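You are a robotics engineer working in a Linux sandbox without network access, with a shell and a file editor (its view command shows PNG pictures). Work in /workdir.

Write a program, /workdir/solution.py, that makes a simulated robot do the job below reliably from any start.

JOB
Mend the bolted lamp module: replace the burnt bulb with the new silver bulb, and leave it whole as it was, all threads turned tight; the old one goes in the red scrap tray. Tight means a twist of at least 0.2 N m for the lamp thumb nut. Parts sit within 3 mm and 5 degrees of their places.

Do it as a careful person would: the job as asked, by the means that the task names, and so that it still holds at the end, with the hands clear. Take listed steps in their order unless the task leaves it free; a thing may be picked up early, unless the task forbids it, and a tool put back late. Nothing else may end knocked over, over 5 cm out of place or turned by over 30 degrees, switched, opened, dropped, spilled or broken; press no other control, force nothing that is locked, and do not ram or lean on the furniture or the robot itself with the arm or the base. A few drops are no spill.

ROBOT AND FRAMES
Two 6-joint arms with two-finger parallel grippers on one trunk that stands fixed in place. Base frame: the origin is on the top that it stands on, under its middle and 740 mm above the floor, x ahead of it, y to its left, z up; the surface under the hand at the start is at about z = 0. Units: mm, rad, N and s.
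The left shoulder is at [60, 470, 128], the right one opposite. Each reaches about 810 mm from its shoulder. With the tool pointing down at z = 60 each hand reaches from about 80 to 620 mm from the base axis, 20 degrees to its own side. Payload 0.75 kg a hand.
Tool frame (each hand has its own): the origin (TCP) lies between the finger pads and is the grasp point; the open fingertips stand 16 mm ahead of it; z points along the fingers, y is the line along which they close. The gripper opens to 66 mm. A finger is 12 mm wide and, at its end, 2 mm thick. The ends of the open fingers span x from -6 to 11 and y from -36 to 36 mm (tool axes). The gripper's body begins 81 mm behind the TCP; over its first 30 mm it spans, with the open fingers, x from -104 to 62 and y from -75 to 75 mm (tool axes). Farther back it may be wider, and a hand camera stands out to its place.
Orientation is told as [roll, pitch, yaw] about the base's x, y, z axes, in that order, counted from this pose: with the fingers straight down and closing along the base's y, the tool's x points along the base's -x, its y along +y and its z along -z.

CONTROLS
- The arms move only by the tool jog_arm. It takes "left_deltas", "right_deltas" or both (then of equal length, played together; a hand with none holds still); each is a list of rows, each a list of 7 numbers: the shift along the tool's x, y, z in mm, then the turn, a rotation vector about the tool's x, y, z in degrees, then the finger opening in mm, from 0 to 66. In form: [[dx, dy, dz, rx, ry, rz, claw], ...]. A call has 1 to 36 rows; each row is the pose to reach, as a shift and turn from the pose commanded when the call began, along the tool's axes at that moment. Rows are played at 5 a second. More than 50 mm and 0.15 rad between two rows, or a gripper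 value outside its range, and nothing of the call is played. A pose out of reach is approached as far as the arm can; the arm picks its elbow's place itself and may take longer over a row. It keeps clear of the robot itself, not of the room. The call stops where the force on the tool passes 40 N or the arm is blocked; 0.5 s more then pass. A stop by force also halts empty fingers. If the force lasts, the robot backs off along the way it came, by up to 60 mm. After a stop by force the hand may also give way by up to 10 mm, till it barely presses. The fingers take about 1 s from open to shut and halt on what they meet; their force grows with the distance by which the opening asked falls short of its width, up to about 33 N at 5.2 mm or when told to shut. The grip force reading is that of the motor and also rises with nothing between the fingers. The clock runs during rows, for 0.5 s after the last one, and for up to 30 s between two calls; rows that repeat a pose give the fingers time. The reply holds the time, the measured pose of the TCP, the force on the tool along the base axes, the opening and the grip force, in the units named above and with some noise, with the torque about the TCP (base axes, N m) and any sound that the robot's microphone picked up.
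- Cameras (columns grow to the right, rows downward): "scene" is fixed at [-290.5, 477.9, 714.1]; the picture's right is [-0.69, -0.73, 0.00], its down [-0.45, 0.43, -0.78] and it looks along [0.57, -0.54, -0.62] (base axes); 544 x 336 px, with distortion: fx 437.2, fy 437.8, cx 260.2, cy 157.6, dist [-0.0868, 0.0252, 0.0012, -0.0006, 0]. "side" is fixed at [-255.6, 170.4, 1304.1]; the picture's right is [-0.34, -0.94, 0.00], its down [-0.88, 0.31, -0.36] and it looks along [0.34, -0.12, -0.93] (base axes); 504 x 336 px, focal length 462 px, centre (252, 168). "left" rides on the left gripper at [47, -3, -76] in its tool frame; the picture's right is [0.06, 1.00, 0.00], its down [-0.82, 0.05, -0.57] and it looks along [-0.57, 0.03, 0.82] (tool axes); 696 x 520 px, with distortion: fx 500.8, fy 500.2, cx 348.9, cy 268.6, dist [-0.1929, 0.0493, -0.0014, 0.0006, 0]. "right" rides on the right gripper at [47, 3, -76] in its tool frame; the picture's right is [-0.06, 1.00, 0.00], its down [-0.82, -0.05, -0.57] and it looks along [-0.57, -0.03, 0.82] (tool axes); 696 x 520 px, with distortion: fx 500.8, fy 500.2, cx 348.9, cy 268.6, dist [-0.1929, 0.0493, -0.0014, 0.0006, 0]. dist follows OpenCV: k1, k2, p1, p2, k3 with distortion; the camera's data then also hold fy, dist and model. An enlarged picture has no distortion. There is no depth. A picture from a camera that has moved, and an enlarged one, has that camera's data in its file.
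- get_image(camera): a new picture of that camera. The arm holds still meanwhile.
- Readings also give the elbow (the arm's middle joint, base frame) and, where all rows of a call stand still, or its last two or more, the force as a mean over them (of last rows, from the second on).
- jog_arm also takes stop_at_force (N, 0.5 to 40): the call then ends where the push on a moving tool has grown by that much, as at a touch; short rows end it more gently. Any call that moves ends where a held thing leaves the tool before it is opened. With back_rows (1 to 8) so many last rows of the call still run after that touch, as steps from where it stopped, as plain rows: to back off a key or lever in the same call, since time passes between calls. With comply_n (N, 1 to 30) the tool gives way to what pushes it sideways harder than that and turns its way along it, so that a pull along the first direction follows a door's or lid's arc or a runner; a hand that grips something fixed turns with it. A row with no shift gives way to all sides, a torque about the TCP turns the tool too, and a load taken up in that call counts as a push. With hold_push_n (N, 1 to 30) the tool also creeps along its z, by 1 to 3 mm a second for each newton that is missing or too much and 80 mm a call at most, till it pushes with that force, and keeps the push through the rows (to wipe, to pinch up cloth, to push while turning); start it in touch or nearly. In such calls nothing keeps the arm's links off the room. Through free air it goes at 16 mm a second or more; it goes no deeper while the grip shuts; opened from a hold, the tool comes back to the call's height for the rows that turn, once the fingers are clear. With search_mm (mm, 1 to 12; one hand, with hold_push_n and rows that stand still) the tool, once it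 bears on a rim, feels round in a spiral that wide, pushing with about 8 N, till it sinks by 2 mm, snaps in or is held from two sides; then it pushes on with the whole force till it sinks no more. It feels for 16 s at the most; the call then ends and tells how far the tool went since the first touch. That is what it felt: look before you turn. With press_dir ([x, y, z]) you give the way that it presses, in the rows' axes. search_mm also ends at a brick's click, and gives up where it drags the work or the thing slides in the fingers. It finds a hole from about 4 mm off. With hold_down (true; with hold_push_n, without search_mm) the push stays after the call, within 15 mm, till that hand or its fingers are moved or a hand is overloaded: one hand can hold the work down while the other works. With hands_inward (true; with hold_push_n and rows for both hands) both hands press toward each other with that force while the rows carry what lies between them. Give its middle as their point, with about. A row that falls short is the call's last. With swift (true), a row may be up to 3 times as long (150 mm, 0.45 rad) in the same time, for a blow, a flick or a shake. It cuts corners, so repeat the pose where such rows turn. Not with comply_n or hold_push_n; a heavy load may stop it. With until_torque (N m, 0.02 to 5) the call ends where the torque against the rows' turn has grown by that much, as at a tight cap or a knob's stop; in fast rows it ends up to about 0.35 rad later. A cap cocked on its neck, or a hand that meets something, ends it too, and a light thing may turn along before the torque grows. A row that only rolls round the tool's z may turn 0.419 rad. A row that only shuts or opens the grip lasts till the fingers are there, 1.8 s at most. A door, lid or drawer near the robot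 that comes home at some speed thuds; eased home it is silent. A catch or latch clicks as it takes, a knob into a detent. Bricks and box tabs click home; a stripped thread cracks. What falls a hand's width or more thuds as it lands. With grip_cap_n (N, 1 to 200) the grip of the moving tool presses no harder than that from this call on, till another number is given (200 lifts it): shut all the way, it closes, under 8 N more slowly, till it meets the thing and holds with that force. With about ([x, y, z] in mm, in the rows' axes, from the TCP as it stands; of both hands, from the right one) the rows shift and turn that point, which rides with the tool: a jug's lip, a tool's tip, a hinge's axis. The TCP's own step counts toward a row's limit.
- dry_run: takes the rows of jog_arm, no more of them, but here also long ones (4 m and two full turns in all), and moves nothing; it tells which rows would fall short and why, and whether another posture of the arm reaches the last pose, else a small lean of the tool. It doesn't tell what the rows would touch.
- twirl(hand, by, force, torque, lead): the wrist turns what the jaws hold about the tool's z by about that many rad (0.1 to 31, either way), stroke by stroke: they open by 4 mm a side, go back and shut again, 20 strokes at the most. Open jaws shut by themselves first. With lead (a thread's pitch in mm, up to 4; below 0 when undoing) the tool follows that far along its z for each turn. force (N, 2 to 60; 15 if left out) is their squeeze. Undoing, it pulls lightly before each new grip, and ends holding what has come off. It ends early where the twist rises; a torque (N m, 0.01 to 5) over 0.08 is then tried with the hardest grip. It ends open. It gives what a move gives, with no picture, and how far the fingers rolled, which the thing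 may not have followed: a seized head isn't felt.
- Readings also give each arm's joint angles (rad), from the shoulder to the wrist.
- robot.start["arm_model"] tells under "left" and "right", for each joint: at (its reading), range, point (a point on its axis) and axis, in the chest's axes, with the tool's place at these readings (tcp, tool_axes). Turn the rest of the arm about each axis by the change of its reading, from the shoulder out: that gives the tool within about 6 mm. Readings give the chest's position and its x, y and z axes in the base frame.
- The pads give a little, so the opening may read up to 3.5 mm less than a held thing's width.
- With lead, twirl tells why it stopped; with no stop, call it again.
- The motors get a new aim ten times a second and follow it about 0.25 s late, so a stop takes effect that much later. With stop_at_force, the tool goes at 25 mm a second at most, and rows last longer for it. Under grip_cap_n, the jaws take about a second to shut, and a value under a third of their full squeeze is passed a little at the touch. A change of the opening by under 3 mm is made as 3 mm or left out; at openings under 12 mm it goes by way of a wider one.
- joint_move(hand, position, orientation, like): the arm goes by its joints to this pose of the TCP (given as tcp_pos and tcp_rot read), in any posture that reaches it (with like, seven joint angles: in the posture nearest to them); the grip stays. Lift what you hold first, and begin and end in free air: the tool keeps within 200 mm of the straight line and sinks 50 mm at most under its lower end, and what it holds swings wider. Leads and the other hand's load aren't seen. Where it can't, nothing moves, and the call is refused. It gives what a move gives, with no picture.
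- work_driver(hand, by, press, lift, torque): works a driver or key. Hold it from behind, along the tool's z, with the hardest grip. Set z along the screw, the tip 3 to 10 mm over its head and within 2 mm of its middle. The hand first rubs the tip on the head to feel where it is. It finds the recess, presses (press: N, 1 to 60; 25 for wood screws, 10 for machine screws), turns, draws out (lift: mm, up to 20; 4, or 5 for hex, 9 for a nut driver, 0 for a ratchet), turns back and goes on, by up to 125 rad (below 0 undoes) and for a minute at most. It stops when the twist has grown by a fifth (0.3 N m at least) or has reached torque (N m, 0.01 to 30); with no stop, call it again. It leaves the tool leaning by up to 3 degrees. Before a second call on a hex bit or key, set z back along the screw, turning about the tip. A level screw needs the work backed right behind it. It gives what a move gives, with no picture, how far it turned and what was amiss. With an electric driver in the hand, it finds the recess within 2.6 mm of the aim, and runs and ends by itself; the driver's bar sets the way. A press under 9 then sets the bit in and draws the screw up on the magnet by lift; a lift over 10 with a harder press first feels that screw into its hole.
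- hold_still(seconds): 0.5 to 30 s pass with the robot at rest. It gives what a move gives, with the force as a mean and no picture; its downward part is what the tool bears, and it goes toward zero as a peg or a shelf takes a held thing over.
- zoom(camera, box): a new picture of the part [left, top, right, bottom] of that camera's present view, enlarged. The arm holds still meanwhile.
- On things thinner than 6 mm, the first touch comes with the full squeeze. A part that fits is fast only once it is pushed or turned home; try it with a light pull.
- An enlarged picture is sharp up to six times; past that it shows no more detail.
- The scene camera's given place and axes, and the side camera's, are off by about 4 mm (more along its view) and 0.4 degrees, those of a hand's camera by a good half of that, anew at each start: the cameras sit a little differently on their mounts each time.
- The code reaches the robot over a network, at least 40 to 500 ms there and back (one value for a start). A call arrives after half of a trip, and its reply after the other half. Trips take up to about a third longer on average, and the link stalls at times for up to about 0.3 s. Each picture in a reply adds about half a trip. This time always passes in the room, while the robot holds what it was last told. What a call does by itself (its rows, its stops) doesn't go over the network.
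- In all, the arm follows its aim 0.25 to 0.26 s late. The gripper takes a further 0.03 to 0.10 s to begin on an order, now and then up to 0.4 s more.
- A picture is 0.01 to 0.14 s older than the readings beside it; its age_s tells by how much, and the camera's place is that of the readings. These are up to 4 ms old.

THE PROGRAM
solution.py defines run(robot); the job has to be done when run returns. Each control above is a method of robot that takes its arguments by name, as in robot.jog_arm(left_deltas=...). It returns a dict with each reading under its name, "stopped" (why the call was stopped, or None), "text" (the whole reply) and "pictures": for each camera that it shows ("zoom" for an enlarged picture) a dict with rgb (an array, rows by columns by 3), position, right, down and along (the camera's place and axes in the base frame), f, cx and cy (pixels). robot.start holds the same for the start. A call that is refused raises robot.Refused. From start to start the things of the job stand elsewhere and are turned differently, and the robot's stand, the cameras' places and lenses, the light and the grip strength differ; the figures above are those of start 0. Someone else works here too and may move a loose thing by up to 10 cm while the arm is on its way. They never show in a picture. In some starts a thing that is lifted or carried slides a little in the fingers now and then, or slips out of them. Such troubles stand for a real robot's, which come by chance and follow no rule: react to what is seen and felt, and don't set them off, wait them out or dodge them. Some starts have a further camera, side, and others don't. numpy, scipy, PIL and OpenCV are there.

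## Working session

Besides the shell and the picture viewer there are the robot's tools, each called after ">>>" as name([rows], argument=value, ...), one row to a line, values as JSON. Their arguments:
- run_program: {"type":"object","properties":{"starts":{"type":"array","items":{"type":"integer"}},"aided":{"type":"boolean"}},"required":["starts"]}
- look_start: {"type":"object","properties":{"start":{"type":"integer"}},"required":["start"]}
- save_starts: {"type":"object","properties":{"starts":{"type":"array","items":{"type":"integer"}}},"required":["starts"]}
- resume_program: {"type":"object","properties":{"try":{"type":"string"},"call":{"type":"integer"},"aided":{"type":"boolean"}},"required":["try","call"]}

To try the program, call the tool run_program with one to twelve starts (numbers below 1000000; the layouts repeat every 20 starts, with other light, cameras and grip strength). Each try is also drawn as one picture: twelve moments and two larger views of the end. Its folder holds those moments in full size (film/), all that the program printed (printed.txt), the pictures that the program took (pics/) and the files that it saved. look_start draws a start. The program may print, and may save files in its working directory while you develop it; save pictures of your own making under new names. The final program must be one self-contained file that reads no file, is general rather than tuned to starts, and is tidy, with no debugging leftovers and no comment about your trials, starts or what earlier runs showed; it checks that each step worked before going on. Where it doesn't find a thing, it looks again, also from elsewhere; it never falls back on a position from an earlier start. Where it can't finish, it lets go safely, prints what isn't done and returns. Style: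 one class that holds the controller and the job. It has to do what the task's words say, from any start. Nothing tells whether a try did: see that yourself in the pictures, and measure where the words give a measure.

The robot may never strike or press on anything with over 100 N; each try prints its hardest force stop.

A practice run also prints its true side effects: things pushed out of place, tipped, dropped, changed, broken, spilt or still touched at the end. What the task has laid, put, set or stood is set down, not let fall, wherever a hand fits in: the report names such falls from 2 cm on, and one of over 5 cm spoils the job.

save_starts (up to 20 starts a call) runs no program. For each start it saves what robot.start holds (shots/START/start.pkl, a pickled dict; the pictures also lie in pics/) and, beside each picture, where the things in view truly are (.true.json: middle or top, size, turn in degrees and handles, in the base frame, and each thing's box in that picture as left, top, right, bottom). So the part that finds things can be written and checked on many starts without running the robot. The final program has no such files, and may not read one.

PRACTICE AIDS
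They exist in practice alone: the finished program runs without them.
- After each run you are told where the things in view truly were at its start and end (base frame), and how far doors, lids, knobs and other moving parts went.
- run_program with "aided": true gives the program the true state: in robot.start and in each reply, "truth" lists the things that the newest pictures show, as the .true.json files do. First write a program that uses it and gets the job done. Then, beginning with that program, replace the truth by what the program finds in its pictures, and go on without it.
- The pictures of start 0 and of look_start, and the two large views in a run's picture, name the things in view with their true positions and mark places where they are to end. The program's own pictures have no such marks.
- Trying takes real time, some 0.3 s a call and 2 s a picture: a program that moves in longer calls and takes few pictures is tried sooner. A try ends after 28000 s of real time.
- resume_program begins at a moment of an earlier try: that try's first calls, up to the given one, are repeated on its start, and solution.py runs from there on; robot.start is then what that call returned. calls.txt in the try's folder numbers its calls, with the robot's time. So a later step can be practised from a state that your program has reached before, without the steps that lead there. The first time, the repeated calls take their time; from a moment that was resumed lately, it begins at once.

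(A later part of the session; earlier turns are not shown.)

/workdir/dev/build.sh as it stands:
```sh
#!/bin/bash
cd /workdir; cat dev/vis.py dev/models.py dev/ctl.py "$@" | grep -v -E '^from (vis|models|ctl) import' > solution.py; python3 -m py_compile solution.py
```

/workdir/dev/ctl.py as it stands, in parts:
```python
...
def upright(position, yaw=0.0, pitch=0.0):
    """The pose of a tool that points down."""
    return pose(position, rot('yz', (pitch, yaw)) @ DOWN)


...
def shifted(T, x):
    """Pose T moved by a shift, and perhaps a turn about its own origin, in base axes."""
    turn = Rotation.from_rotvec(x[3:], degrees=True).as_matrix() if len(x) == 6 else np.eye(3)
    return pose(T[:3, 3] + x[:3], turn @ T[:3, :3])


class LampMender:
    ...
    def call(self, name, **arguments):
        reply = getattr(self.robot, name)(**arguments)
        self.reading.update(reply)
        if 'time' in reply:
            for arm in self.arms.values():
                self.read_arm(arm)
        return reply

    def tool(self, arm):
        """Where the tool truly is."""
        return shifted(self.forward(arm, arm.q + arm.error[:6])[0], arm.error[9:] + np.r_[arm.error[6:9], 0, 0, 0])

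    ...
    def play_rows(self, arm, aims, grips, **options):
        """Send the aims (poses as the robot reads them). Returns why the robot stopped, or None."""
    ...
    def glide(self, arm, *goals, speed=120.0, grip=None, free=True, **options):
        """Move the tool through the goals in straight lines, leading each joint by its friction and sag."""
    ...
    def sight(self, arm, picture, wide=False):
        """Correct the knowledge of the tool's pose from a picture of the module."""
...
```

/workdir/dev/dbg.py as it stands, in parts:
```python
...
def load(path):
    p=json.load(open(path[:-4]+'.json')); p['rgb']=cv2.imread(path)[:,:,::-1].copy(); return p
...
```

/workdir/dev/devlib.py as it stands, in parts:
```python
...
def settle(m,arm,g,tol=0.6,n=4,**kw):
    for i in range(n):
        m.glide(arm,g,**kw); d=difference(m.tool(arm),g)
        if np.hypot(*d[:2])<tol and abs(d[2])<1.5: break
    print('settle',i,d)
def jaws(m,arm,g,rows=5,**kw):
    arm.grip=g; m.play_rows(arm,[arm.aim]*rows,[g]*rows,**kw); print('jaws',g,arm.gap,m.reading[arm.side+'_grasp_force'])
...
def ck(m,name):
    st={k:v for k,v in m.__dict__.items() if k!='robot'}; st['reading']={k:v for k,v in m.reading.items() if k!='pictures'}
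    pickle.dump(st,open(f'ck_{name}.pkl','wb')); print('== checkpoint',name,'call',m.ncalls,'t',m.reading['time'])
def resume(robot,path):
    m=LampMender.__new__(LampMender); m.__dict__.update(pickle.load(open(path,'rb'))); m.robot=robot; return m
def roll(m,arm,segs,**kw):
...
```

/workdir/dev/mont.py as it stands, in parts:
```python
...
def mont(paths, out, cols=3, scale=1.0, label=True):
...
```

```bash
cd /workdir && cat dev/models.py dev/ctl.py dev/devlib.py dev/e7.py dev/dbg.py dev/mont.py
```

```text
from vis import *
BASE = join(
    box((-55, 55), (-85, 85), (0, 4), 3),
    *[ring(4.6, 7, (x, y), 3) for x in (-44, 44) for y in (-74, 74)],
    rectangle((-52.5, -36.5), (-45.5, 45.5), 4, 3),
    box((-32, 32), (-54, 54), (4, 25)),
    slab((-12, 12), (-70, -54), (4, 18)))
SHIELD = join(
    box((-26, 26), (-53, 53), (0, 3)), ring(11, 3),
    *[box((x - 1, x + 1), (-18, 18), (3, 15)) for x in (-25, 25)],
    *[rectangle((-17, 17), (s * y - 1, s * y + 1), 3, 3) for y in (16, 21, 26) for s in (-1, 1)])
CLAMP = join(box((-26, 26), (-53, 53), (0, 3)), *[box((x - 1, x + 1), (-30, 30), (3, 17)) for x in (-25, 25)])
NUT = join(drum(12.7, (10, 22)), drum(7, (0, 10)), ring(3.2, 22))
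SLEEVE = join(drum(7.5, (0, 32)), ring(4, 32))
BULB = join(box((-25, 25), (-25, 25), (0, 4)), lathe([(21,4),(18,20),(9,36)]), drum(8, (36, 56)), drum(3, (56, 59)))
WHOLE=[(BASE,pose()),(SHIELD,pose((0,0,65))),(CLAMP,pose((0,0,30))),(BULB,pose((0,0,24)))]+[(NUT,pose((0,y,68))) for y in(-42,42)]+[(SLEEVE,pose((0,y,33))) for y in(-42,42)]


def fingers(gap):
    """Both fingers in the tool's frame: their outline near the tips, and their bulk."""
    parts = []
    for side in (-1, 1):
        def at(*points):
            return [(x, side * (y + gap / 2), z) for x, y, z in points]
        bump = [(16 + 11.5 * np.cos(a), y, -50 + 11.5 * np.sin(a)) for a in np.arange(12) * np.pi / 6 for y in (5.5, 27)]
        parts += [lines(at((8.6, -0.07, 16), (-1.4, -0.14, 16)), 1.0, False),
                  lines(at((-1.4, -0.14, 16), (-23.4, 6.04, -44)), 2.5, False),
                  lines(at((8.6, 1.29, 16), (17.15, 22.08, -29)), 2.5, False),
                  hull(at((8.4, 0.1, 15.8), (-1.2, 0.1, 15.8), (8.4, 1.1, 15.8), (-1.2, 1.1, 15.8), (16.9, 4.9, -29),
                          (16.9, 21.8, -29), (-29, 8, -60), (-29, 36, -60), (20, 8, -60), (20, 34, -60))),
                  hull(at(*bump, (20, 5.5, -75), (20, 45, -75), (0, 45, -60)))]
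    return join(*parts)
from types import SimpleNamespace
from vis import *
from models import *

DOWN = np.diag([-1.0, 1.0, -1.0])       # the tool's axes with the fingers straight down
JOINTS = [0, 1, 3, 4, 5, 6]             # the six of the seven listed joints that move
OPEN = 66.0
LOCAL_SPREAD = np.array([0.8, 0.8, 0.8, 0.3, 0.3, 0.3])


class Trouble(Exception):
    pass


def upright(position, yaw=0.0, pitch=0.0):
    """The pose of a tool that points down."""
    return pose(position, rot('yz', (pitch, yaw)) @ DOWN)


def difference(a, b):
    """Shift and turn, in base axes, that lead from pose a to pose b."""
    return np.r_[b[:3, 3] - a[:3, 3], Rotation.from_matrix(b[:3, :3] @ a[:3, :3].T).as_rotvec(degrees=True)]


def shifted(T, x):
    """Pose T moved by a shift, and perhaps a turn about its own origin, in base axes."""
    turn = Rotation.from_rotvec(x[3:], degrees=True).as_matrix() if len(x) == 6 else np.eye(3)
    return pose(T[:3, 3] + x[:3], turn @ T[:3, :3])


class LampMender:
    def __init__(self, robot):
        self.robot = robot
        self.reading = dict(robot.start)
        self.arms = {side: self.new_arm(side) for side in ('left', 'right')}

    # ------------------------------------------------------------ arms and readings

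    def new_arm(self, side):
        model, chest = self.reading['arm_model'][side], np.array(self.reading['chest position'])
        axes = np.array(model['axis'])[JOINTS]
        arm = SimpleNamespace(
            side=side, at=np.degrees(model['at'])[JOINTS], limits=np.degrees(model['range'])[JOINTS],
            pivots=np.array(model['point'])[JOINTS] + chest, axes=axes / np.linalg.norm(axes, axis=1)[:, None],
            rest=pose(model['tcp'] + chest, Rotation.from_matrix(np.transpose(model['tool_axes'])).as_matrix()),
            error=np.zeros(15), doubt=np.diag(np.r_[1, 1, 1.5, 2.5, 2.5, 3, 8, 8, 2, LOCAL_SPREAD] ** 2),
            play=np.ones(6), grip=OPEN, q=None, held=None)
        self.read_arm(arm)
        sag, play = self.give(arm, arm.q)
        arm.aim = self.forward(arm, arm.q + sag + play * (0, 0.8, 0, 0, 0, 0))[0]
        picture = self.reading['pictures'][side]
        arm.mount = inv(self.forward(arm, arm.q)[0]) @ camera_pose(picture)
        move, score, _ = search(picture, [(fingers(OPEN), pose())], inv(arm.mount),
                                lattice((9, 6, 10, 0, 0, 0), (0.5, 0.5, 1, 1, 1, 1)), (4, 4, 4, 0.25, 0.25, 0.25))
        print(side, 'mount', unnudge(move), score)
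        arm.mount = inv(move) @ arm.mount
        return arm

    @staticmethod
    def forward(arm, q):
        """The tool's pose at joint angles q (degrees), and its shift and turn per degree of each joint."""
        turns = Rotation.from_rotvec(arm.axes * (q - arm.at)[:, None], degrees=True).as_matrix()
        T, pivots, axes = np.eye(4), [], []
        for pivot, axis, turn in zip(arm.pivots, arm.axes, turns):
            pivots.append(carry(T, pivot))
            axes.append(T[:3, :3] @ axis)
            T = T @ pose(pivot - turn @ pivot, turn)
        T = T @ arm.rest
        return T, np.vstack([np.radians(np.cross(axes, T[:3, 3] - pivots)).T, np.transpose(axes)])

    def inverse(self, arm, goal, q):
        """The joint angles next to q that bring the tool to the goal; None if it is out of reach."""
        for _ in range(40):
            T, jacobian = self.forward(arm, q)
            miss = difference(T, goal)
            if np.abs(miss).max() < 0.005:
                return q
            step = np.linalg.solve(jacobian.T @ jacobian + 1e-4 * np.eye(6), jacobian.T @ miss)
            q = q + step * min(1, 15 / np.abs(step).max())
        return None

    def read_arm(self, arm):
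        q = np.degrees(self.reading[arm.side + '_joint angles'])[JOINTS]
        read = pose(self.reading[arm.side + '_tcp_pos'],
                    Rotation.from_euler('xyz', self.reading[arm.side + '_tcp_rot']).as_matrix() @ DOWN)
        T, jacobian = self.forward(arm, q)
        weight = np.array([0.05] * 3 + [0.02] * 3) ** -2
        q = q + np.linalg.solve(jacobian.T * weight @ jacobian + 0.02 ** -2 * np.eye(6),
                                jacobian.T * weight @ difference(T, read))
        if arm.q is not None:
            keep = np.r_[np.ones(9), np.full(6, np.exp(-np.abs(q - arm.q).sum() / 60))]
            arm.error = arm.error * keep
            arm.doubt = arm.doubt * np.outer(keep, keep) + np.diag((1 - keep ** 2) * np.r_[np.zeros(9), LOCAL_SPREAD ** 2])
        arm.q, arm.gap = q, self.reading[arm.side + '_finger_gap']

    def call(self, name, **arguments):
        reply = getattr(self.robot, name)(**arguments)
        self.reading.update(reply)
        if 'time' in reply:
            for arm in self.arms.values():
                self.read_arm(arm)
        return reply

    def tool(self, arm):
        """Where the tool truly is."""
        return shifted(self.forward(arm, arm.q + arm.error[:6])[0], arm.error[9:] + np.r_[arm.error[6:9], 0, 0, 0])

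    def joints_for(self, arm, goal, q):
        """The joint readings, next to q, at which the tool truly is at the goal."""
        q = self.inverse(arm, shifted(goal, -arm.error[9:] - np.r_[arm.error[6:9], 0, 0, 0]), q + arm.error[:6])
        return None if q is None else q - arm.error[:6]

    def learn_error(self, arm, seen, noise=(0.15, 0.15, 0.2, 0.12, 0.12, 0.08)):
        """Kalman step on the joints' offsets, the base's shift and a local remainder, from a seen tool pose."""
        effect = np.c_[self.forward(arm, arm.q + arm.error[:6])[1], np.eye(6)[:, :3], np.eye(6)]
        gain = arm.doubt @ effect.T @ np.linalg.inv(effect @ arm.doubt @ effect.T + np.diag(np.square(noise)))
        before = arm.error
        for _ in range(3):
            arm.error = before + gain @ (difference(self.tool(arm), seen) + effect @ (arm.error - before))
        arm.doubt = arm.doubt - gain @ effect @ arm.doubt + np.diag(np.r_[np.zeros(9), 0.1 * LOCAL_SPREAD ** 2])

    # ------------------------------------------------------------ motion

    def give(self, arm, q):
        """Per joint (degrees): how far gravity holds it off its command, and how far friction does."""
        lever = self.forward(arm, q)[1][2]
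        sag = np.array([0, 0.164, 0.066, 0, 0, 0]) * lever
        return sag, arm.play * (np.array([0.18, 0.17, 0.46, 0.2, 0.26, 0.24]) + np.array([0, 0.115, 0, 0, 0, 0]) * abs(lever))

    def play_rows(self, arm, aims, grips, **options):
        """Send the aims (poses as the robot reads them). Returns why the robot stopped, or None."""
        for k in range(0, len(aims), 36):
            rows = [[*map(float, unnudge(inv(arm.aim) @ aim)), float(grip)]
                    for aim, grip in zip(aims[k:k + 36], grips[k:k + 36])]
            reply = self.call('jog_arm', **{arm.side + '_deltas': rows}, **options)
            arm.aim = aims[k:k + 36][-1]
            if reply['stopped']:
                self.lose_aim(arm)
                return reply['stopped']
        return None

    def lose_aim(self, arm):
        arm.aim = self.forward(arm, arm.q + self.give(arm, arm.q)[0])[0]

    def glide(self, arm, *goals, speed=120.0, grip=None, free=True, **options):
        """Move the tool through the goals in straight lines, leading each joint by its friction and sag."""
        if grip is not None:
            arm.grip = grip
        T, path = self.tool(arm), [arm.q]
        for goal in goals:
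            way = difference(T, goal)
            count = int(np.ceil(max(np.linalg.norm(way[:3]) / (speed / 5), np.linalg.norm(way[3:]) / 6.5, 1)))
            for share in np.arange(1, count + 1) / count:
                path.append(self.joints_for(arm, shifted(T, way * share), path[-1]))
                if path[-1] is None:
                    raise Trouble('a pose is out of reach')
            T = goal
        path = np.array(path)
        steps = np.diff(path, axis=0)
        heading = np.clip(steps * len(steps) / 0.03, -1, 1)
        gives = [self.give(arm, q) for q in path]
        commands = [q + sag + play * h for q, (sag, play), h in zip(path, gives, np.vstack([heading[:1], heading]))]
        commands += [commands[-1]] * 2 + [path[-1] + gives[-1][0]]
        stopped = self.play_rows(arm, [self.forward(arm, q)[0] for q in commands], [arm.grip] * len(commands), **options)
        short = path[-1] - arm.q
        if free and not stopped:
            moved = (np.abs(arm.q - path[max(0, len(path) - 4)]) > 0.1) & (np.abs(heading[-1]) == 1)
            arm.aim = self.forward(arm, commands[-1] - 0.4 * short * moved)[0]
        self.last_short = short
        return stopped

    # ------------------------------------------------------------ seeing

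    def snap(self, arm):
        return self.call('get_image', camera=arm.side)['pictures'][arm.side]

    def blockers(self, arm):
        return [(fingers(arm.gap), inv(arm.mount))]

    def sight(self, arm, picture, wide=False):
        """Correct the knowledge of the tool's pose from a picture of the module."""
        camera = self.tool(arm) @ arm.mount
        bodies = [(body, inv(camera) @ self.module @ T) for body, T in self.built]
        moves = lattice((0, 0, 8, 8, 8, 6), (1, 1, 8, 0.6, 0.6, 2)) if wide else lattice((0, 0, 0, 1.8, 1.8, 0), (1, 1, 1, 0.3, 0.3, 1))
        move, score, count = search(picture, bodies, np.eye(4), moves, (15, 15, 15, 6, 6, 6) if wide else (3, 3, 3, 1, 1, 1), self.blockers(arm), tries=5 if wide else 2)
        seen = camera @ inv(move) @ inv(arm.mount)
        print('  sight %.2f %d' % (score, count), difference(self.tool(arm), seen))
        if score > 0.35 and count > 60:
            self.learn_error(arm, seen)
            return True
        return False
import pickle
np.set_printoptions(precision=2, suppress=True, linewidth=200)
def brief(r):
    return ' | '.join(l for l in r['text'].split('\n') if not l.startswith(('right_','chest','left_elbow','right joints')))
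def truth(m,cam='left',names=None):
    r=m.call('get_image',camera=cam)
    for t in r.get('truth',[]):
        if names is None or any(n in t['name'] for n in names): print('    true',t['name'],t.get('centre'),t.get('yaw'),t.get('tilt'))
    return r['pictures'][cam]
def settle(m,arm,g,tol=0.6,n=4,**kw):
    for i in range(n):
        m.glide(arm,g,**kw); d=difference(m.tool(arm),g)
        if np.hypot(*d[:2])<tol and abs(d[2])<1.5: break
    print('settle',i,d)
def jaws(m,arm,g,rows=5,**kw):
    arm.grip=g; m.play_rows(arm,[arm.aim]*rows,[g]*rows,**kw); print('jaws',g,arm.gap,m.reading[arm.side+'_grasp_force'])
_call=LampMender.call
def counted(self,name,**a):
    self.ncalls=getattr(self,'ncalls',0)+1
    return _call(self,name,**a)
LampMender.call=counted
def ck(m,name):
    st={k:v for k,v in m.__dict__.items() if k!='robot'}; st['reading']={k:v for k,v in m.reading.items() if k!='pictures'}
    pickle.dump(st,open(f'ck_{name}.pkl','wb')); print('== checkpoint',name,'call',m.ncalls,'t',m.reading['time'])
def resume(robot,path):
    m=LampMender.__new__(LampMender); m.__dict__.update(pickle.load(open(path,'rb'))); m.robot=robot; return m
def roll(m,arm,segs,**kw):
    aims=[];grips=[];a=0
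    for deg,g,step in segs:
        n=max(1,int(np.ceil(abs(deg)/step)))
        for k in range(1,n+1): aims.append(arm.aim@nudge([0,0,0,0,0,a+deg*k/n])); grips.append(g)
        a+=deg
    arm.grip=grips[-1]
    return m.play_rows(arm,aims,grips,**kw)
def run(robot):
    m=LampMender(robot); L,R=m.arms['left'],m.arms['right']
    c=[t for t in robot.start['truth'] if t['name']=='heat shield'][0]['centre']
    m.module=pose((c[0],c[1],0)); m.built=list(WHOLE)
    m.glide(R,upright((250,-330,250)))
    at=lambda x,y,z,yaw=0,pitch=0: upright((c[0]+x,c[1]+y,z),yaw,pitch)
    m.glide(L,at(-30,0,190)); m.sight(L,m.snap(L),True)
    for g in (at(-20,30,150,-40),at(-20,-20,150,40),at(0,42,125)):
        m.glide(L,g); m.sight(L,m.snap(L))
    ck(m,'cal')
    z=93
    m.glide(L,at(0,42,125,-100),grip=38)
    print(robot.dry_run(left_deltas=[[0,0,30,0,0,-k*30,38] for k in range(12)])['text']); m.ncalls+=1
    for k in range(30):
        settle(m,L,at(0,42,z,-100),tol=1,speed=50,grip=38)
        t0=m.reading['time']
        roll(m,L,[(0,18,1),(-180,18,23)]); 
        T=m.tool(L); print(k,'dt',m.reading['time']-t0,'gap',L.gap,m.reading['left_grasp_force'],m.reading['left_ft_torque'],difference(at(0,42,z,80),T))
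        z+=.5
        if k>=4:
            m.glide(L,shifted(T,np.array([0,0,6.])),speed=30,free=False); rise=m.tool(L)[2,3]-T[2,3]; print('  rise',rise,m.reading['left_contact_force'])
            if k%2==0 or rise>4: truth(m,names=['nut'])
            if rise>4: break
            L.aim=shifted(L.aim,np.array([0,0,-6.]))@np.eye(4); aim=L.aim; L.aim=shifted(L.aim,np.array([0,0,6.])); m.play_rows(L,[aim],[18])
        roll(m,L,[(0,38,1),(180,38,23)])
    ck(m,'off')
    m.glide(L,shifted(m.tool(L),np.array([0,0,25.])),speed=30); truth(m,names=['nut'])
    m.glide(L,at(-20,42,130,0)); truth(m,names=['nut'])
import json, pickle, cv2, numpy as np
from vis import *
np.set_printoptions(precision=2, suppress=True, linewidth=200)
def load(path):
    p=json.load(open(path[:-4]+'.json')); p['rgb']=cv2.imread(path)[:,:,::-1].copy(); return p
def draw(pic, bodies, blockers=(), s=2, im=None, col=(0,0,255), box=None):
    if im is None: im=cv2.resize(pic['rgb'][:,:,::-1],None,fx=s,fy=s,interpolation=cv2.INTER_CUBIC)
    P,T=outline(pic,bodies,blockers)
    for u,v in project(pic,P):
        cv2.circle(im,(int(round(((u+.5)*s-.5)*8)),int(round(((v+.5)*s-.5)*8))),7,col,-1,cv2.LINE_AA,3)
    return im
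import sys, cv2, numpy as np
def mont(paths, out, cols=3, scale=1.0, label=True):
    ims=[cv2.imread(p) if isinstance(p,str) else p for p in paths]
    ims=[cv2.resize(i,None,fx=scale,fy=scale,interpolation=cv2.INTER_AREA if scale<1 else cv2.INTER_CUBIC) for i in ims]
    h=max(i.shape[0] for i in ims); w=max(i.shape[1] for i in ims)
    o=[]
    for p,i in zip(paths,ims):
        i=cv2.copyMakeBorder(i,0,h-i.shape[0],0,w-i.shape[1],cv2.BORDER_CONSTANT)
        if label and isinstance(p,str): cv2.putText(i,p.split('/')[-1][:-4],(4,16),0,0.5,(0,255,255),1)
        o.append(i)
    while len(o)%cols: o.append(np.zeros_like(o[0]))
    cv2.imwrite(out,np.vstack([np.hstack(o[k:k+cols]) for k in range(0,len(o),cols)]))
if __name__=='__main__':
    mont(sys.argv[4:],sys.argv[1],int(sys.argv[2]),float(sys.argv[3]))
```

```bash
cd /workdir && ls runs/009_start0 runs/009_start0/pics && cat runs/009_start0/printed.txt | tail -40 && tail -5 runs/009_start0/calls.txt && cat shots/0/pics/000_scene.true.json | head -c 3500
```

```text
runs/009_start0:
calls.txt
ck_cal.pkl
ck_off.pkl
film
film.png
pics
printed.txt
solution.py

runs/009_start0/pics:
000_left.json
000_left.png
000_right.json
000_right.png
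000_scene.json
000_scene.png
000_side.json
000_side.png
004_left.json
004_left.png
006_left.json
006_left.png
009_left.json
009_left.png
011_left.json
011_left.png
038_left.json
038_left.png
056_left.json
056_left.png
070_left.json
070_left.png
084_left.json
084_left.png
091_left.json
091_left.png
093_left.json
093_left.png
096_left.json
096_left.png
3 dt 3.3000000000000043 gap 23.2 32.3 [-0.33, 0.06, -0.06] [-0.12  0.63  0.16  0.15  0.01 -0.75]
settle 0 [-0.25  0.75 -0.89  0.05  0.    0.13]
4 dt 3.200000000000003 gap 23.2 32.2 [-0.3, -0.07, -0.06] [ 0.42  1.61  0.69  0.32  0.15 -0.96]
  rise 0.6612427495398094 [-0.3, 2.3, -14.6]
    true lamp thumb nut [250.0, 92.0, 81.0] 101.0 0
    true lamp thumb nut [250.0, 8.0, 79.0] -90.0 0
settle 3 [ 0.55 -1.08  0.58 -0.18 -0.1   0.21]
5 dt 3.299999999999997 gap 23.2 32.3 [0.2, 0.39, -0.02] [ 0.05 -0.34  0.05 -0.1   0.03 -0.97]
  rise 1.949560167979996 [3.6, -6.4, -6.5]
settle 0 [ 0.27 -0.04 -1.32  0.09  0.14  0.04]
6 dt 3.299999999999997 gap 23.2 32.4 [-0.37, 0.03, -0.07] [ 0.12  0.78  1.46  0.06 -0.01 -0.78]
  rise 1.2450742154185264 [1.0, 2.2, -17.2]
    true lamp thumb nut [250.0, 92.0, 82.0] 102.0 0
    true lamp thumb nut [250.0, 8.0, 79.0] -90.0 0
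settle 0 [-0.17 -0.62 -0.74 -0.06  0.19  0.36]
7 dt 2.700000000000003 gap 23.2 31.7 [0.09, 0.03, -0.08] [ 0.22  0.68  1.24  0.06 -0.13 -1.02]
  rise 1.461628302028572 [1.3, -2.3, -10.2]
settle 0 [ 0.67 -0.09 -0.79  0.19 -0.11  0.04]
8 dt 3.200000000000003 gap 23.2 32.1 [-0.4, -0.22, -0.09] [ 0.18  0.82  1.49  0.03  0.04 -0.75]
  rise 1.806648265885599 [0.3, -1.5, -10.7]
    true lamp thumb nut [250.0, 92.0, 83.0] 102.0 0
    true lamp thumb nut [250.0, 8.0, 79.0] -90.0 0
settle 0 [-0.13 -0.17 -0.76  0.11  0.25 -0.03]
9 dt 2.700000000000003 gap 23.2 32.4 [-0.21, -0.17, -0.11] [ 0.26  0.75  1.3   0.04 -0.12 -1.07]
  rise 1.6252774845851263 [0.1, -1.0, -9.5]
settle 0 [ 0.26 -0.07 -1.2   0.19 -0.04 -0.04]
10 dt 3.200000000000003 gap 23.2 32.5 [-0.28, -0.09, -0.09] [ 0.38  1.02  1.7   0.08  0.07 -0.97]
  rise 1.7073151094720629 [-2.6, 5.2, -12.8]
    true lamp thumb nut [250.0, 92.0, 84.0] 102.0 0
    true lamp thumb nut [250.0, 8.0, 79.0] -90.0 0
settle 0 [ 0.18  0.35 -0.88  0.33 -0.01  0.04]
11 dt 2.6999999999999886 gap 23.2 32.7 [0.3, 0.16, 0.01] [ 0.13  1.47  1.35  0.15  0.13 -0.67]
  rise 8.100996202076658 [3.0, -7.8, 0.4]
    true lamp thumb nut [251.0, 91.0, 93.0] -79.0 0
    true lamp thumb nut [250.0, 8.0, 79.0] -90.0 0
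== checkpoint off call 71 t 138.7
    true lamp thumb nut [251.0, 90.0, 119.0] -79.0 0
    true lamp thumb nut [250.0, 8.0, 79.0] -90.0 0
    true lamp thumb nut [229.0, 90.0, 116.0] -158.0 1
    true lamp thumb nut [250.0, 8.0, 79.0] -90.0 0
71 138.8 s get_image
72 141.4 s jog_arm
73 141.5 s get_image
74 145.6 s jog_arm
75 145.8 s get_image
{"time_s": 0.0, "things": [{"name": "new silver bulb", "centre": [193.0, 210.0, 28.0], "size": [50.0, 50.0, 56.0], "yaw": -50.0, "tilt": 0, "foot_top_z": [0.0, 56.0], "box": [177, 250, 207, 283]}, {"name": "bulb clamp", "centre": [250.0, 50.0, 39.0], "size": [106.0, 52.0, 17.0], "yaw": -90.0, "tilt": 0, "foot_top_z": [30.0, 47.0], "box": [208, 194, 259, 225]}, {"name": "heat shield", "centre": [250.0, 50.0, 72.0], "size": [106.0, 52.0, 15.0], "yaw": -90.0, "tilt": 0, "foot_top_z": [65.0, 80.0], "box": [207, 178, 259, 214]}, {"name": "spacer sleeve", "centre": [250.0, 92.0, 49.0], "size": [15.0, 15.0, 32.0], "yaw": -90.0, "tilt": 0, "foot_top_z": [33.0, 65.0], "box": [215, 208, 222, 218]}, {"name": "spacer sleeve", "centre": [250.0, 8.0, 49.0], "size": [15.0, 15.0, 32.0], "yaw": -90.0, "tilt": 0, "foot_top_z": [33.0, 65.0]}, {"name": "lamp thumb nut", "centre": [250.0, 92.0, 79.0], "size": [26.0, 26.0, 22.0], "yaw": -90.0, "tilt": 0, "foot_top_z": [68.0, 90.0], "box": [212, 192, 224, 206]}, {"name": "lamp thumb nut", "centre": [250.0, 8.0, 79.0], "size": [26.0, 26.0, 22.0], "yaw": -90.0, "tilt": 0, "foot_top_z": [68.0, 90.0], "box": [242, 174, 254, 187]}, {"name": "burnt bulb", "centre": [250.0, 50.0, 52.0], "size": [50.0, 50.0, 56.0], "yaw": -90.0, "tilt": 0, "foot_top_z": [24.0, 80.0], "box": [227, 187, 250, 219]}, {"name": "red scrap tray", "top": [270.0, -240.0, 4.0], "size": [120.0, 120.0], "yaw": -90.0}, {"name": "lamp module leaflet",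 "centre": [522.0, 135.0, 133.0], "size": [420.0, 193.0, 265.0], "yaw": -89.0, "tilt": 0, "foot_top_z": [0.0, 265.0], "box": [11, 45, 227, 241]}, {"name": "red scrap tray", "centre": [270.0, -240.0, 18.0], "size": [130.0, 130.0, 35.0], "yaw": -90.0, "tilt": 0, "foot_top_z": [0.0, 35.0], "box": [278, 126, 349, 180]}]}
```

View /workdir/start0/pics/000_left.png

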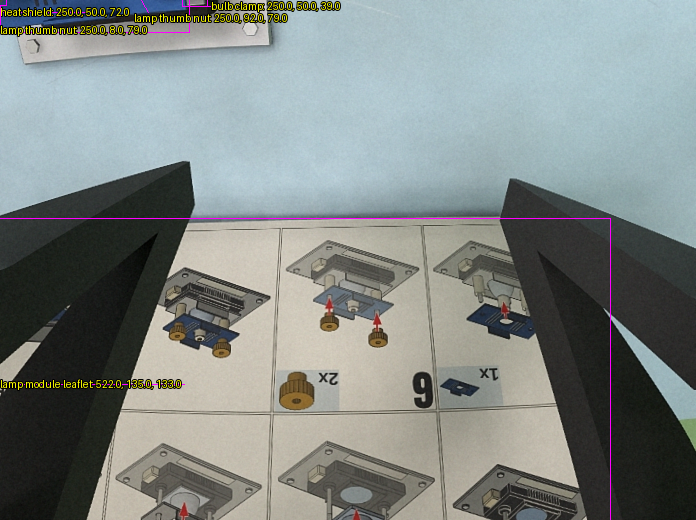

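```bash
cd /workdir && python3 dev/mont.py view/m.png 2 1 runs/009_start0/pics/009_left.png runs/009_start0/pics/011_left.png runs/009_start0/pics/093_left.png runs/009_start0/pics/096_left.png
```

```text
(no output)
```

View /workdir/view/m.png

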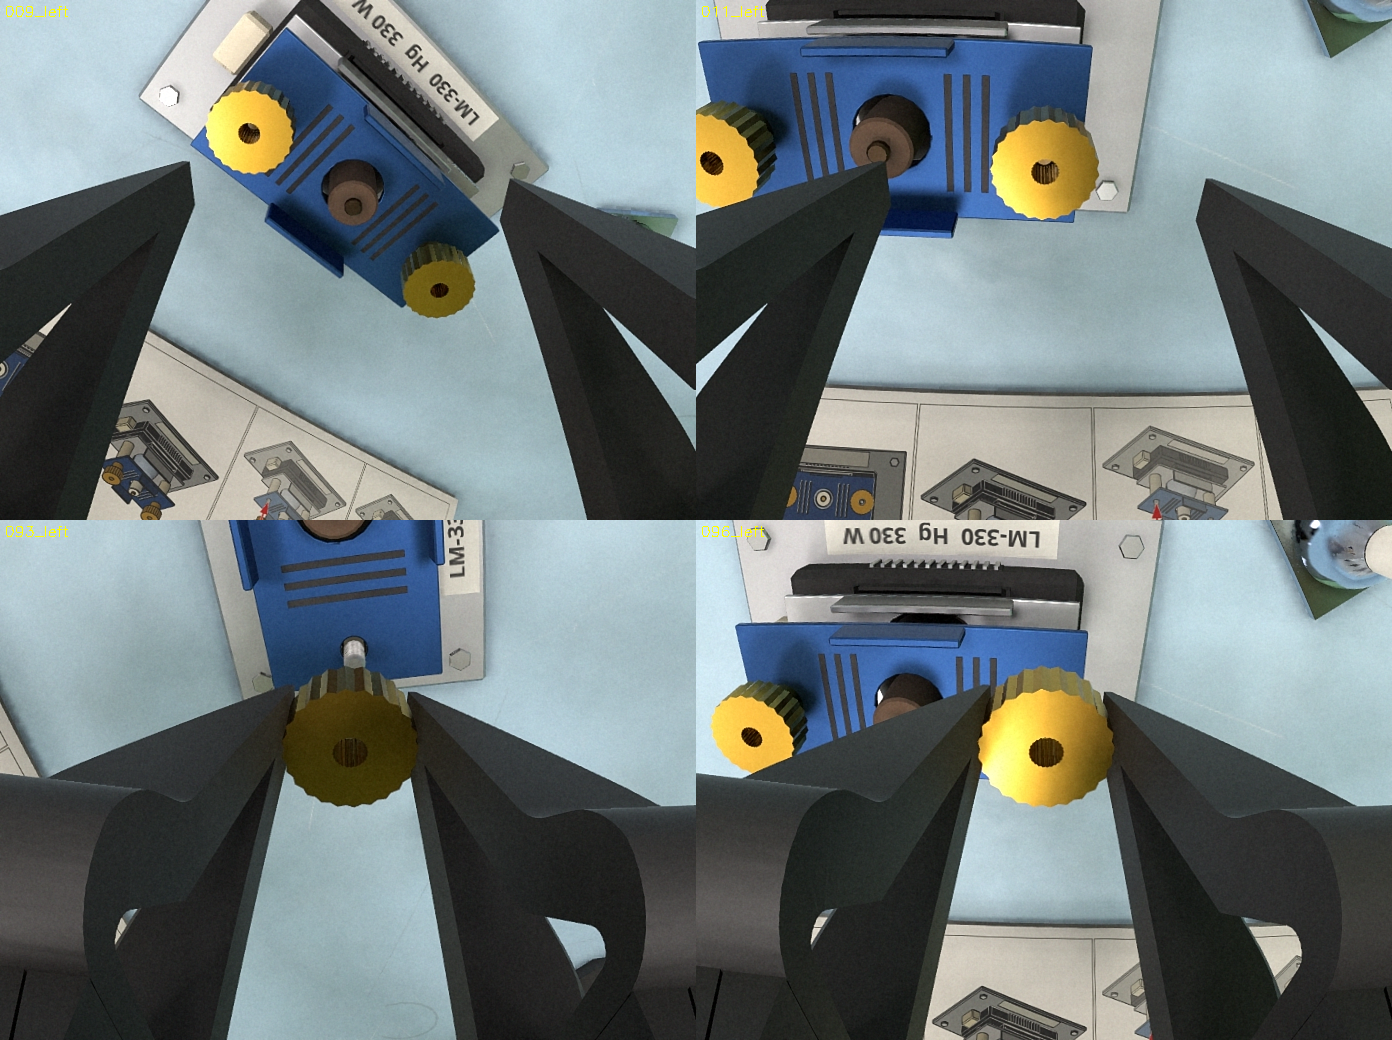

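```bash
cd /workdir && cat > dev/e8.py <<'EOF'
def run(robot):
    m=resume(robot,'/workdir/runs/009_start0/ck_off.pkl'); L=m.arms['left']
    c=m.module[:3,3]
    at=lambda x,y,z,yaw=0,pitch=0: upright((c[0]+x,c[1]+y,z),yaw,pitch)
    up=lambda dz,**k: m.glide(L,shifted(m.tool(L),np.array([0,0,dz*1.])),**k)
    LOG=[]
    def shot(tag,sight=False):
        r=m.call('get_image',camera='left'); p=r['pictures']['left']
        if sight: m.sight(L,p)
        LOG.append(dict(tag=tag,pic={k:v for k,v in p.items() if k in('rgb','f','fy','cx','cy','dist')},tool=m.tool(L),mount=L.mount,gap=L.gap,truth=r.get('truth')))
        print('shot',tag,len(LOG)-1,[(t['name'][-8:],t.get('centre'),t.get('yaw'),t.get('tilt')) for t in r.get('truth',[]) if any(n in t['name'] for n in tag.split())])
        pickle.dump(LOG,open('log.pkl','wb'))
    def put(x,y,z,yaw,opening,tag):
        m.glide(L,at(x,y,max(m.tool(L)[2,3],z+30),yaw)); m.glide(L,at(x,y,z+10,yaw),speed=80); shot(tag+' held')
        m.glide(L,at(x,y,z-1,yaw),speed=15,free=False); print('put at',m.tool(L)[:3,3],m.reading['left_contact_force'])
        jaws(m,L,opening,2); shot(tag+' released'); up(40,speed=60); shot(tag+' above'); up(60); shot(tag+' high')
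    def take(x,y,z,yaw,opening,shut,lift,tag):
        m.glide(L,at(x,y,max(z+35,125),yaw),grip=opening); shot(tag+' before',True)
        settle(m,L,at(x,y,z,yaw),tol=1,speed=50); shot(tag+' around'); jaws(m,L,shut,2); shot(tag+' gripped')
        up(lift,speed=40); shot(tag+' lifted')
    up(25,speed=30); m.built.pop(5)
    put(-110,60,26,0,38,'nut')
    ck(m,'n1')
    z=93
    m.glide(L,at(0,-42,135,-100),grip=38); shot('nut before',True)
    for k in range(30):
        settle(m,L,at(0,-42,z,-100),tol=1.2,speed=50,grip=38,n=2)
        roll(m,L,[(0,18,1),(-180,18,23)]); T=m.tool(L); z+=.5
        if k>=9:
            aim=L.aim; up(6,speed=30,free=False); rise=m.tool(L)[2,3]-T[2,3]; print(k,'rise',rise)
            if rise>4: break
            m.play_rows(L,[aim],[18])
        roll(m,L,[(0,38,1),(180,38,23)])
    up(25,speed=30); m.built.pop(4); shot('nut lifted',True)
    put(-110,0,26,0,38,'nut')
    ck(m,'n2')
    for g in (at(-10,0,150,0),at(0,30,130,80),at(0,-30,130,-80),at(-60,42,100,0,-25)): m.glide(L,g,grip=66); shot('shield view',True)
    take(0,0,83,-90,66,44,45,'shield'); m.built.pop(1); shot('shield over',True)
    put(-100,150,18,-90,66,'shield')
    ck(m,'sh')
    for g in (at(-10,0,150,0),at(0,30,130,80),at(0,-30,130,-80),at(-60,42,100,0,-25)): m.glide(L,g,grip=66); shot('sleeve view',True)
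    take(0,42,68,0,32,8,55,'sleeve'); m.built.pop(4)
    put(10,130,35,0,32,'sleeve')
    take(0,-42,68,0,32,8,55,'sleeve'); m.built.pop(3)
    put(10,180,35,0,32,'sleeve')
    ck(m,'sl')
    for g in (at(-10,0,150,0),at(0,30,130,80),at(0,-30,130,-80),at(-60,42,100,0,-25)): m.glide(L,g,grip=66); shot('clamp view',True)
    take(0,0,50,-90,66,44,70,'clamp'); m.built.pop(1); shot('clamp over',True)
    put(0,280,20,-90,66,'clamp')
    ck(m,'cl')
    for g in (at(-10,0,150,0),at(0,30,130,80),at(0,-30,130,-80),at(-60,0,100,0,-25)): m.glide(L,g,grip=66); shot('burnt view',True)
    take(0,0,80,0,36,9,65,'burnt'); m.built.pop(1); shot('burnt over',True)
    put(-100,-90,56,0,36,'burnt')
    ck(m,'bu')
    for g in (at(-10,0,150,0),at(0,30,130,80),at(0,-30,130,-80),at(-60,0,100,0,-25),at(-10,0,100,0)): m.glide(L,g,grip=66); shot('base view',True)
EOF
python3 - <<'EOF'
import json
for t in json.load(open('/workdir/shots/0/pics/000_side.true.json'))['things']: print(t['name'],t.get('centre'))
EOF
dev/build.sh dev/devlib.py dev/e8.py
```

```text
new silver bulb [193.0, 210.0, 28.0]
bulb clamp [250.0, 50.0, 39.0]
heat shield [250.0, 50.0, 72.0]
spacer sleeve [250.0, 92.0, 49.0]
spacer sleeve [250.0, 8.0, 49.0]
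lamp thumb nut [250.0, 92.0, 79.0]
lamp thumb nut [250.0, 8.0, 79.0]
burnt bulb [250.0, 50.0, 52.0]
red scrap tray None
lamp module leaflet [522.0, 135.0, 133.0]
red scrap tray [270.0, -240.0, 18.0]
```

```bash
cd /workdir && sed -i 's/put(-100,150,18/put(-20,260,18/; s/put(10,130,35/put(20,130,35/; s/put(10,180,35/put(20,180,35/; s/put(0,280,20/put(65,300,20/' dev/e8.py && dev/build.sh dev/devlib.py dev/e8.py
```

```text
(no output)
```

>>> resume_program(try="009_start0", call=71, aided=true)

```text
start 0: the program ran to its end; ended at 513 s after 204 calls; force stops 0; side effects: none; picture: runs/010_start0/film.png
truly, at the start (base frame, mm): new silver bulb middle [193.0, 210.0, 28.0], turned -50.0 degrees; bulb clamp middle [250.0, 50.0, 39.0], turned -90.0 degrees; heat shield middle [250.0, 50.0, 72.0], turned -90.0 degrees; spacer sleeve middle [250.0, 92.0, 49.0], turned -90.0 degrees; spacer sleeve middle [250.0, 8.0, 49.0], turned -90.0 degrees; lamp thumb nut middle [250.0, 92.0, 79.0], turned -90.0 degrees; lamp thumb nut middle [250.0, 8.0, 79.0], turned -90.0 degrees; burnt bulb middle [250.0, 50.0, 52.0], turned -90.0 degrees; red scrap tray top [270.0, -240.0, 4.0], turned -90.0 degrees; lamp module leaflet middle [522.0, 135.0, 133.0], turned -89.0 degrees; red scrap tray middle [270.0, -240.0, 18.0], turned -90.0 degrees
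truly, at the end (base frame, mm): new silver bulb middle [193.0, 210.0, 28.0], turned -50.0 degrees; bulb clamp middle [316.0, 347.0, 9.0], turned -90.0 degrees; heat shield middle [229.0, 308.0, 8.0], turned -90.0 degrees; spacer sleeve middle [270.0, 180.0, 16.0], turned -90.0 degrees; spacer sleeve middle [270.0, 230.0, 16.0], turned -121.0 degrees; lamp thumb nut middle [139.0, 109.0, 11.0], turned -158.0 degrees; lamp thumb nut middle [138.0, 49.0, 11.0], turned -158.0 degrees; burnt bulb middle [150.0, -40.0, 28.0], turned -90.0 degrees; red scrap tray top [270.0, -240.0, 4.0], turned -90.0 degrees; red scrap tray middle [270.0, -240.0, 18.0], turned -90.0 degrees; lamp module leaflet middle [522.0, 135.0, 133.0], turned -89.0 degrees
.0, 0)]
settle 0 [-0.59 -0.77 -0.42  0.04  0.4  -0.21]
shot clamp around 48 [('lb clamp', [250.0, 50.0, 39.0], -90.0, 0)]
jaws 44 51.2 32.8
shot clamp gripped 49 [('lb clamp', [250.0, 50.0, 39.0], -90.0, 0)]
shot clamp lifted 50 [('lb clamp', [251.0, 49.0, 107.0], -90.0, 0)]
  sight 0.29 491 [ 0.44 -1.61 -2.31 -0.37  0.49  0.4 ]
shot clamp over 51 [('lb clamp', [251.0, 49.0, 107.0], -90.0, 0)]
shot clamp held 52 [('lb clamp', [315.0, 349.0, 17.0], -90.0, 1)]
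put at [316.43 349.58  21.94] [-5.8, 2.0, 4.2]
jaws 66 66.0 0.2
shot clamp released 53 [('lb clamp', [316.0, 347.0, 9.0], -90.0, 0)]
shot clamp above 54 [('lb clamp', [316.0, 347.0, 9.0], -90.0, 0)]
shot clamp high 55 [('lb clamp', [316.0, 347.0, 9.0], -90.0, 0)]
== checkpoint cl call 238 t 446.8
  sight 0.54 585 [ 1.52 -0.23 -0.89  0.11  0.28  0.08]
shot burnt view 56 [('rnt bulb', [250.0, 50.0, 52.0], -90.0, 0)]
  sight 0.55 330 [-0.25 -0.28 -1.61  0.9  -0.02 -0.01]
shot burnt view 57 [('rnt bulb', [250.0, 50.0, 52.0], -90.0, 0)]
  sight 0.58 328 [ 0.69  0.18 -1.24 -0.44  0.45  0.03]
shot burnt view 58 [('rnt bulb', [250.0, 50.0, 52.0], -90.0, 0)]
  sight 0.43 615 [-2.17 -0.16  1.34 -0.25 -0.16  0.18]
shot burnt view 59 [('rnt bulb', [250.0, 50.0, 52.0], -90.0, 0)]
  sight 0.54 419 [ 0.13  0.46 -0.23 -0.24 -0.13 -0.12]
shot burnt before 60 [('rnt bulb', [250.0, 50.0, 52.0], -90.0, 0)]
settle 0 [ 0.66  0.37  0.89 -0.1  -0.02 -0.26]
shot burnt around 61 [('rnt bulb', [250.0, 50.0, 52.0], -90.0, 0)]
jaws 9 15.8 25.5
shot burnt gripped 62 [('rnt bulb', [250.0, 49.0, 53.0], -90.0, 1)]
shot burnt lifted 63 [('rnt bulb', [251.0, 49.0, 116.0], -90.0, 1)]
  sight 0.59 248 [ 0.18  0.88  0.07 -0.49 -0.06 -0.13]
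shot burnt over 64 [('rnt bulb', [251.0, 49.0, 116.0], -90.0, 1)]
shot burnt held 65 [('rnt bulb', [151.0, -39.0, 36.0], -90.0, 1)]
put at [149.97 -39.52  56.77] [-2.2, 11.1, -4.8]
jaws 36 35.8 0.1
shot burnt released 66 [('rnt bulb', [150.0, -40.0, 28.0], -90.0, 0)]
shot burnt above 67 [('rnt bulb', [150.0, -40.0, 28.0], -90.0, 0)]
shot burnt high 68 [('rnt bulb', [150.0, -40.0, 28.0], -90.0, 0)]
== checkpoint bu call 265 t 491.6
  sight 0.63 364 [ 2.19 -1.2  -0.18  0.48  0.62  0.18]
shot base view 69 []
  sight 0.64 230 [ 0.56  0.25 -1.62  0.51  0.28  0.09]
shot base view 70 []
  sight 0.70 223 [ 1.31 -0.62 -0.94 -0.17  0.66 -0.12]
shot base view 71 []
  sight 0.47 410 [ 0.3  -0.41  2.69 -0.1   1.5   0.18]
shot base view 72 []
  sight 0.55 363 [ 0.65  0.04  0.1   0.11  0.34 -0.04]
shot base view 73 []
```

```bash
cd /workdir && grep -E 'shot|rise|put at|jaws' runs/010_start0/printed.txt | cut -c1-150 | head -70; cat > dev/lg.py <<'EOF'
import sys,pickle,cv2,numpy as np
sys.path.insert(0,'/workdir/dev')
from mont import mont
L=pickle.load(open(sys.argv[1],'rb'))
ims=[]
for i in sys.argv[4:]:
    im=L[int(i)]['pic']['rgb'][:,:,::-1].copy(); cv2.putText(im,i+' '+L[int(i)]['tag'],(4,510),0,0.6,(0,255,255),2); ims.append(im)
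mont(ims,'/workdir/view/m.png',int(sys.argv[2]),float(sys.argv[3]))
EOF
python3 dev/lg.py runs/010_start0/log.pkl 3 0.9 11 13 23 26 43 46 57 69 72
```

```text
shot nut held 0 [('humb nut', [139.0, 110.0, 23.0], -158.0, 1), ('humb nut', [250.0, 8.0, 79.0], -90.0, 0)]
put at [140.35 109.75  25.62] [-1.1, -0.7, -1.0]
jaws 38 38.0 0.0
shot nut released 1 [('humb nut', [139.0, 109.0, 11.0], -158.0, 0), ('humb nut', [250.0, 8.0, 79.0], -90.0, 0)]
shot nut above 2 [('humb nut', [139.0, 109.0, 11.0], -158.0, 0), ('humb nut', [250.0, 8.0, 79.0], -90.0, 0)]
shot nut high 3 [('humb nut', [139.0, 109.0, 11.0], -158.0, 0), ('humb nut', [250.0, 8.0, 79.0], -90.0, 0)]
shot nut before 4 [('humb nut', [139.0, 109.0, 11.0], -158.0, 0), ('humb nut', [250.0, 8.0, 79.0], -90.0, 0)]
9 rise 0.45065265870749727
10 rise 0.13107539560058967
11 rise 5.340138374818224
shot nut lifted 5 [('humb nut', [139.0, 109.0, 11.0], -158.0, 0), ('humb nut', [250.0, 7.0, 114.0], -77.0, 0)]
shot nut held 6 [('humb nut', [139.0, 109.0, 11.0], -158.0, 0), ('humb nut', [139.0, 49.0, 24.0], -158.0, 1)]
put at [139.13  49.66  25.15] [-1.0, 4.1, -2.9]
jaws 38 38.0 0.1
shot nut released 7 [('humb nut', [139.0, 109.0, 11.0], -158.0, 0), ('humb nut', [138.0, 49.0, 11.0], -158.0, 0)]
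shot nut above 8 [('humb nut', [139.0, 109.0, 11.0], -158.0, 0), ('humb nut', [138.0, 49.0, 11.0], -158.0, 0)]
shot nut high 9 [('humb nut', [139.0, 109.0, 11.0], -158.0, 0), ('humb nut', [138.0, 49.0, 11.0], -158.0, 0)]
shot shield view 10 [('t shield', [250.0, 50.0, 73.0], -90.0, 0)]
shot shield view 11 [('t shield', [250.0, 50.0, 73.0], -90.0, 0)]
shot shield view 12 [('t shield', [250.0, 50.0, 73.0], -90.0, 0)]
shot shield view 13 [('t shield', [250.0, 50.0, 73.0], -90.0, 0)]
shot shield before 14 [('t shield', [250.0, 50.0, 73.0], -90.0, 0)]
shot shield around 15 [('t shield', [250.0, 50.0, 73.0], -90.0, 0)]
jaws 44 51.2 32.2
shot shield gripped 16 [('t shield', [250.0, 50.0, 73.0], -90.0, 0)]
shot shield lifted 17 [('t shield', [251.0, 49.0, 116.0], -90.0, 0)]
shot shield over 18 [('t shield', [251.0, 49.0, 116.0], -90.0, 0)]
shot shield held 19 [('t shield', [230.0, 311.0, 18.0], -90.0, 0)]
put at [229.27 309.26  18.01] [-5.5, 5.8, -2.3]
jaws 66 66.0 0.0
shot shield released 20 [('t shield', [229.0, 308.0, 8.0], -90.0, 0)]
shot shield above 21 [('t shield', [229.0, 308.0, 8.0], -90.0, 0)]
shot shield high 22 [('t shield', [229.0, 308.0, 8.0], -90.0, 0)]
shot sleeve view 23 [('r sleeve', [250.0, 92.0, 49.0], -90.0, 0), ('r sleeve', [250.0, 8.0, 49.0], -90.0, 0)]
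shot sleeve view 24 [('r sleeve', [250.0, 92.0, 49.0], -90.0, 0), ('r sleeve', [250.0, 8.0, 49.0], -90.0, 0)]
shot sleeve view 25 [('r sleeve', [250.0, 92.0, 49.0], -90.0, 0), ('r sleeve', [250.0, 8.0, 49.0], -90.0, 0)]
shot sleeve view 26 [('r sleeve', [250.0, 92.0, 49.0], -90.0, 0), ('r sleeve', [250.0, 8.0, 49.0], -90.0, 0)]
shot sleeve before 27 [('r sleeve', [250.0, 92.0, 49.0], -90.0, 0), ('r sleeve', [250.0, 8.0, 49.0], -90.0, 0)]
shot sleeve around 28 [('r sleeve', [250.0, 92.0, 49.0], -90.0, 0), ('r sleeve', [250.0, 8.0, 49.0], -90.0, 0)]
jaws 8 14.0 20.0
shot sleeve gripped 29 [('r sleeve', [250.0, 92.0, 49.0], -90.0, 0), ('r sleeve', [250.0, 8.0, 49.0], -90.0, 0)]
shot sleeve lifted 30 [('r sleeve', [251.0, 91.0, 104.0], -90.0, 0), ('r sleeve', [250.0, 8.0, 49.0], -90.0, 0)]
shot sleeve held 31 [('r sleeve', [269.0, 180.0, 26.0], -91.0, 0), ('r sleeve', [250.0, 8.0, 49.0], -90.0, 0)]
put at [270.59 180.86  35.14] [-2.8, 4.7, -1.6]
jaws 32 32.0 0.0
shot sleeve released 32 [('r sleeve', [270.0, 180.0, 16.0], -90.0, 0), ('r sleeve', [250.0, 8.0, 49.0], -90.0, 0)]
shot sleeve above 33 [('r sleeve', [270.0, 180.0, 16.0], -90.0, 0), ('r sleeve', [250.0, 8.0, 49.0], -90.0, 0)]
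shot sleeve high 34 [('r sleeve', [270.0, 180.0, 16.0], -90.0, 0), ('r sleeve', [250.0, 8.0, 49.0], -90.0, 0)]
shot sleeve before 35 [('r sleeve', [270.0, 180.0, 16.0], -90.0, 0), ('r sleeve', [250.0, 8.0, 49.0], -90.0, 0)]
shot sleeve around 36 [('r sleeve', [270.0, 180.0, 16.0], -90.0, 0), ('r sleeve', [250.0, 8.0, 49.0], -90.0, 0)]
jaws 8 13.8 32.9
shot sleeve gripped 37 [('r sleeve', [270.0, 180.0, 16.0], -90.0, 0), ('r sleeve', [250.0, 7.0, 50.0], -90.0, 0)]
shot sleeve lifted 38 [('r sleeve', [270.0, 180.0, 16.0], -90.0, 0), ('r sleeve', [251.0, 7.0, 105.0], -90.0, 0)]
shot sleeve held 39 [('r sleeve', [270.0, 180.0, 16.0], -90.0, 0), ('r sleeve', [271.0, 230.0, 26.0], -121.0, 0)]
put at [270.53 230.3   35.48] [-0.1, -1.9, 1.5]
jaws 32 32.4 0.0
shot sleeve released 40 [('r sleeve', [270.0, 180.0, 16.0], -90.0, 0), ('r sleeve', [270.0, 230.0, 16.0], -121.0, 0)]
shot sleeve above 41 [('r sleeve', [270.0, 180.0, 16.0], -90.0, 0), ('r sleeve', [270.0, 230.0, 16.0], -121.0, 0)]
shot sleeve high 42 [('r sleeve', [270.0, 180.0, 16.0], -90.0, 0), ('r sleeve', [270.0, 230.0, 16.0], -121.0, 0)]
shot clamp view 43 [('lb clamp', [250.0, 50.0, 39.0], -90.0, 0)]
shot clamp view 44 [('lb clamp', [250.0, 50.0, 39.0], -90.0, 0)]
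shot clamp view 45 [('lb clamp', [250.0, 50.0, 39.0], -90.0, 0)]
shot clamp view 46 [('lb clamp', [250.0, 50.0, 39.0], -90.0, 0)]
shot clamp before 47 [('lb clamp', [250.0, 50.0, 39.0], -90.0, 0)]
shot clamp around 48 [('lb clamp', [250.0, 50.0, 39.0], -90.0, 0)]
jaws 44 51.2 32.8
shot clamp gripped 49 [('lb clamp', [250.0, 50.0, 39.0], -90.0, 0)]
shot clamp lifted 50 [('lb clamp', [251.0, 49.0, 107.0], -90.0, 0)]
shot clamp over 51 [('lb clamp', [251.0, 49.0, 107.0], -90.0, 0)]
shot clamp held 52 [('lb clamp', [315.0, 349.0, 17.0], -90.0, 1)]
```

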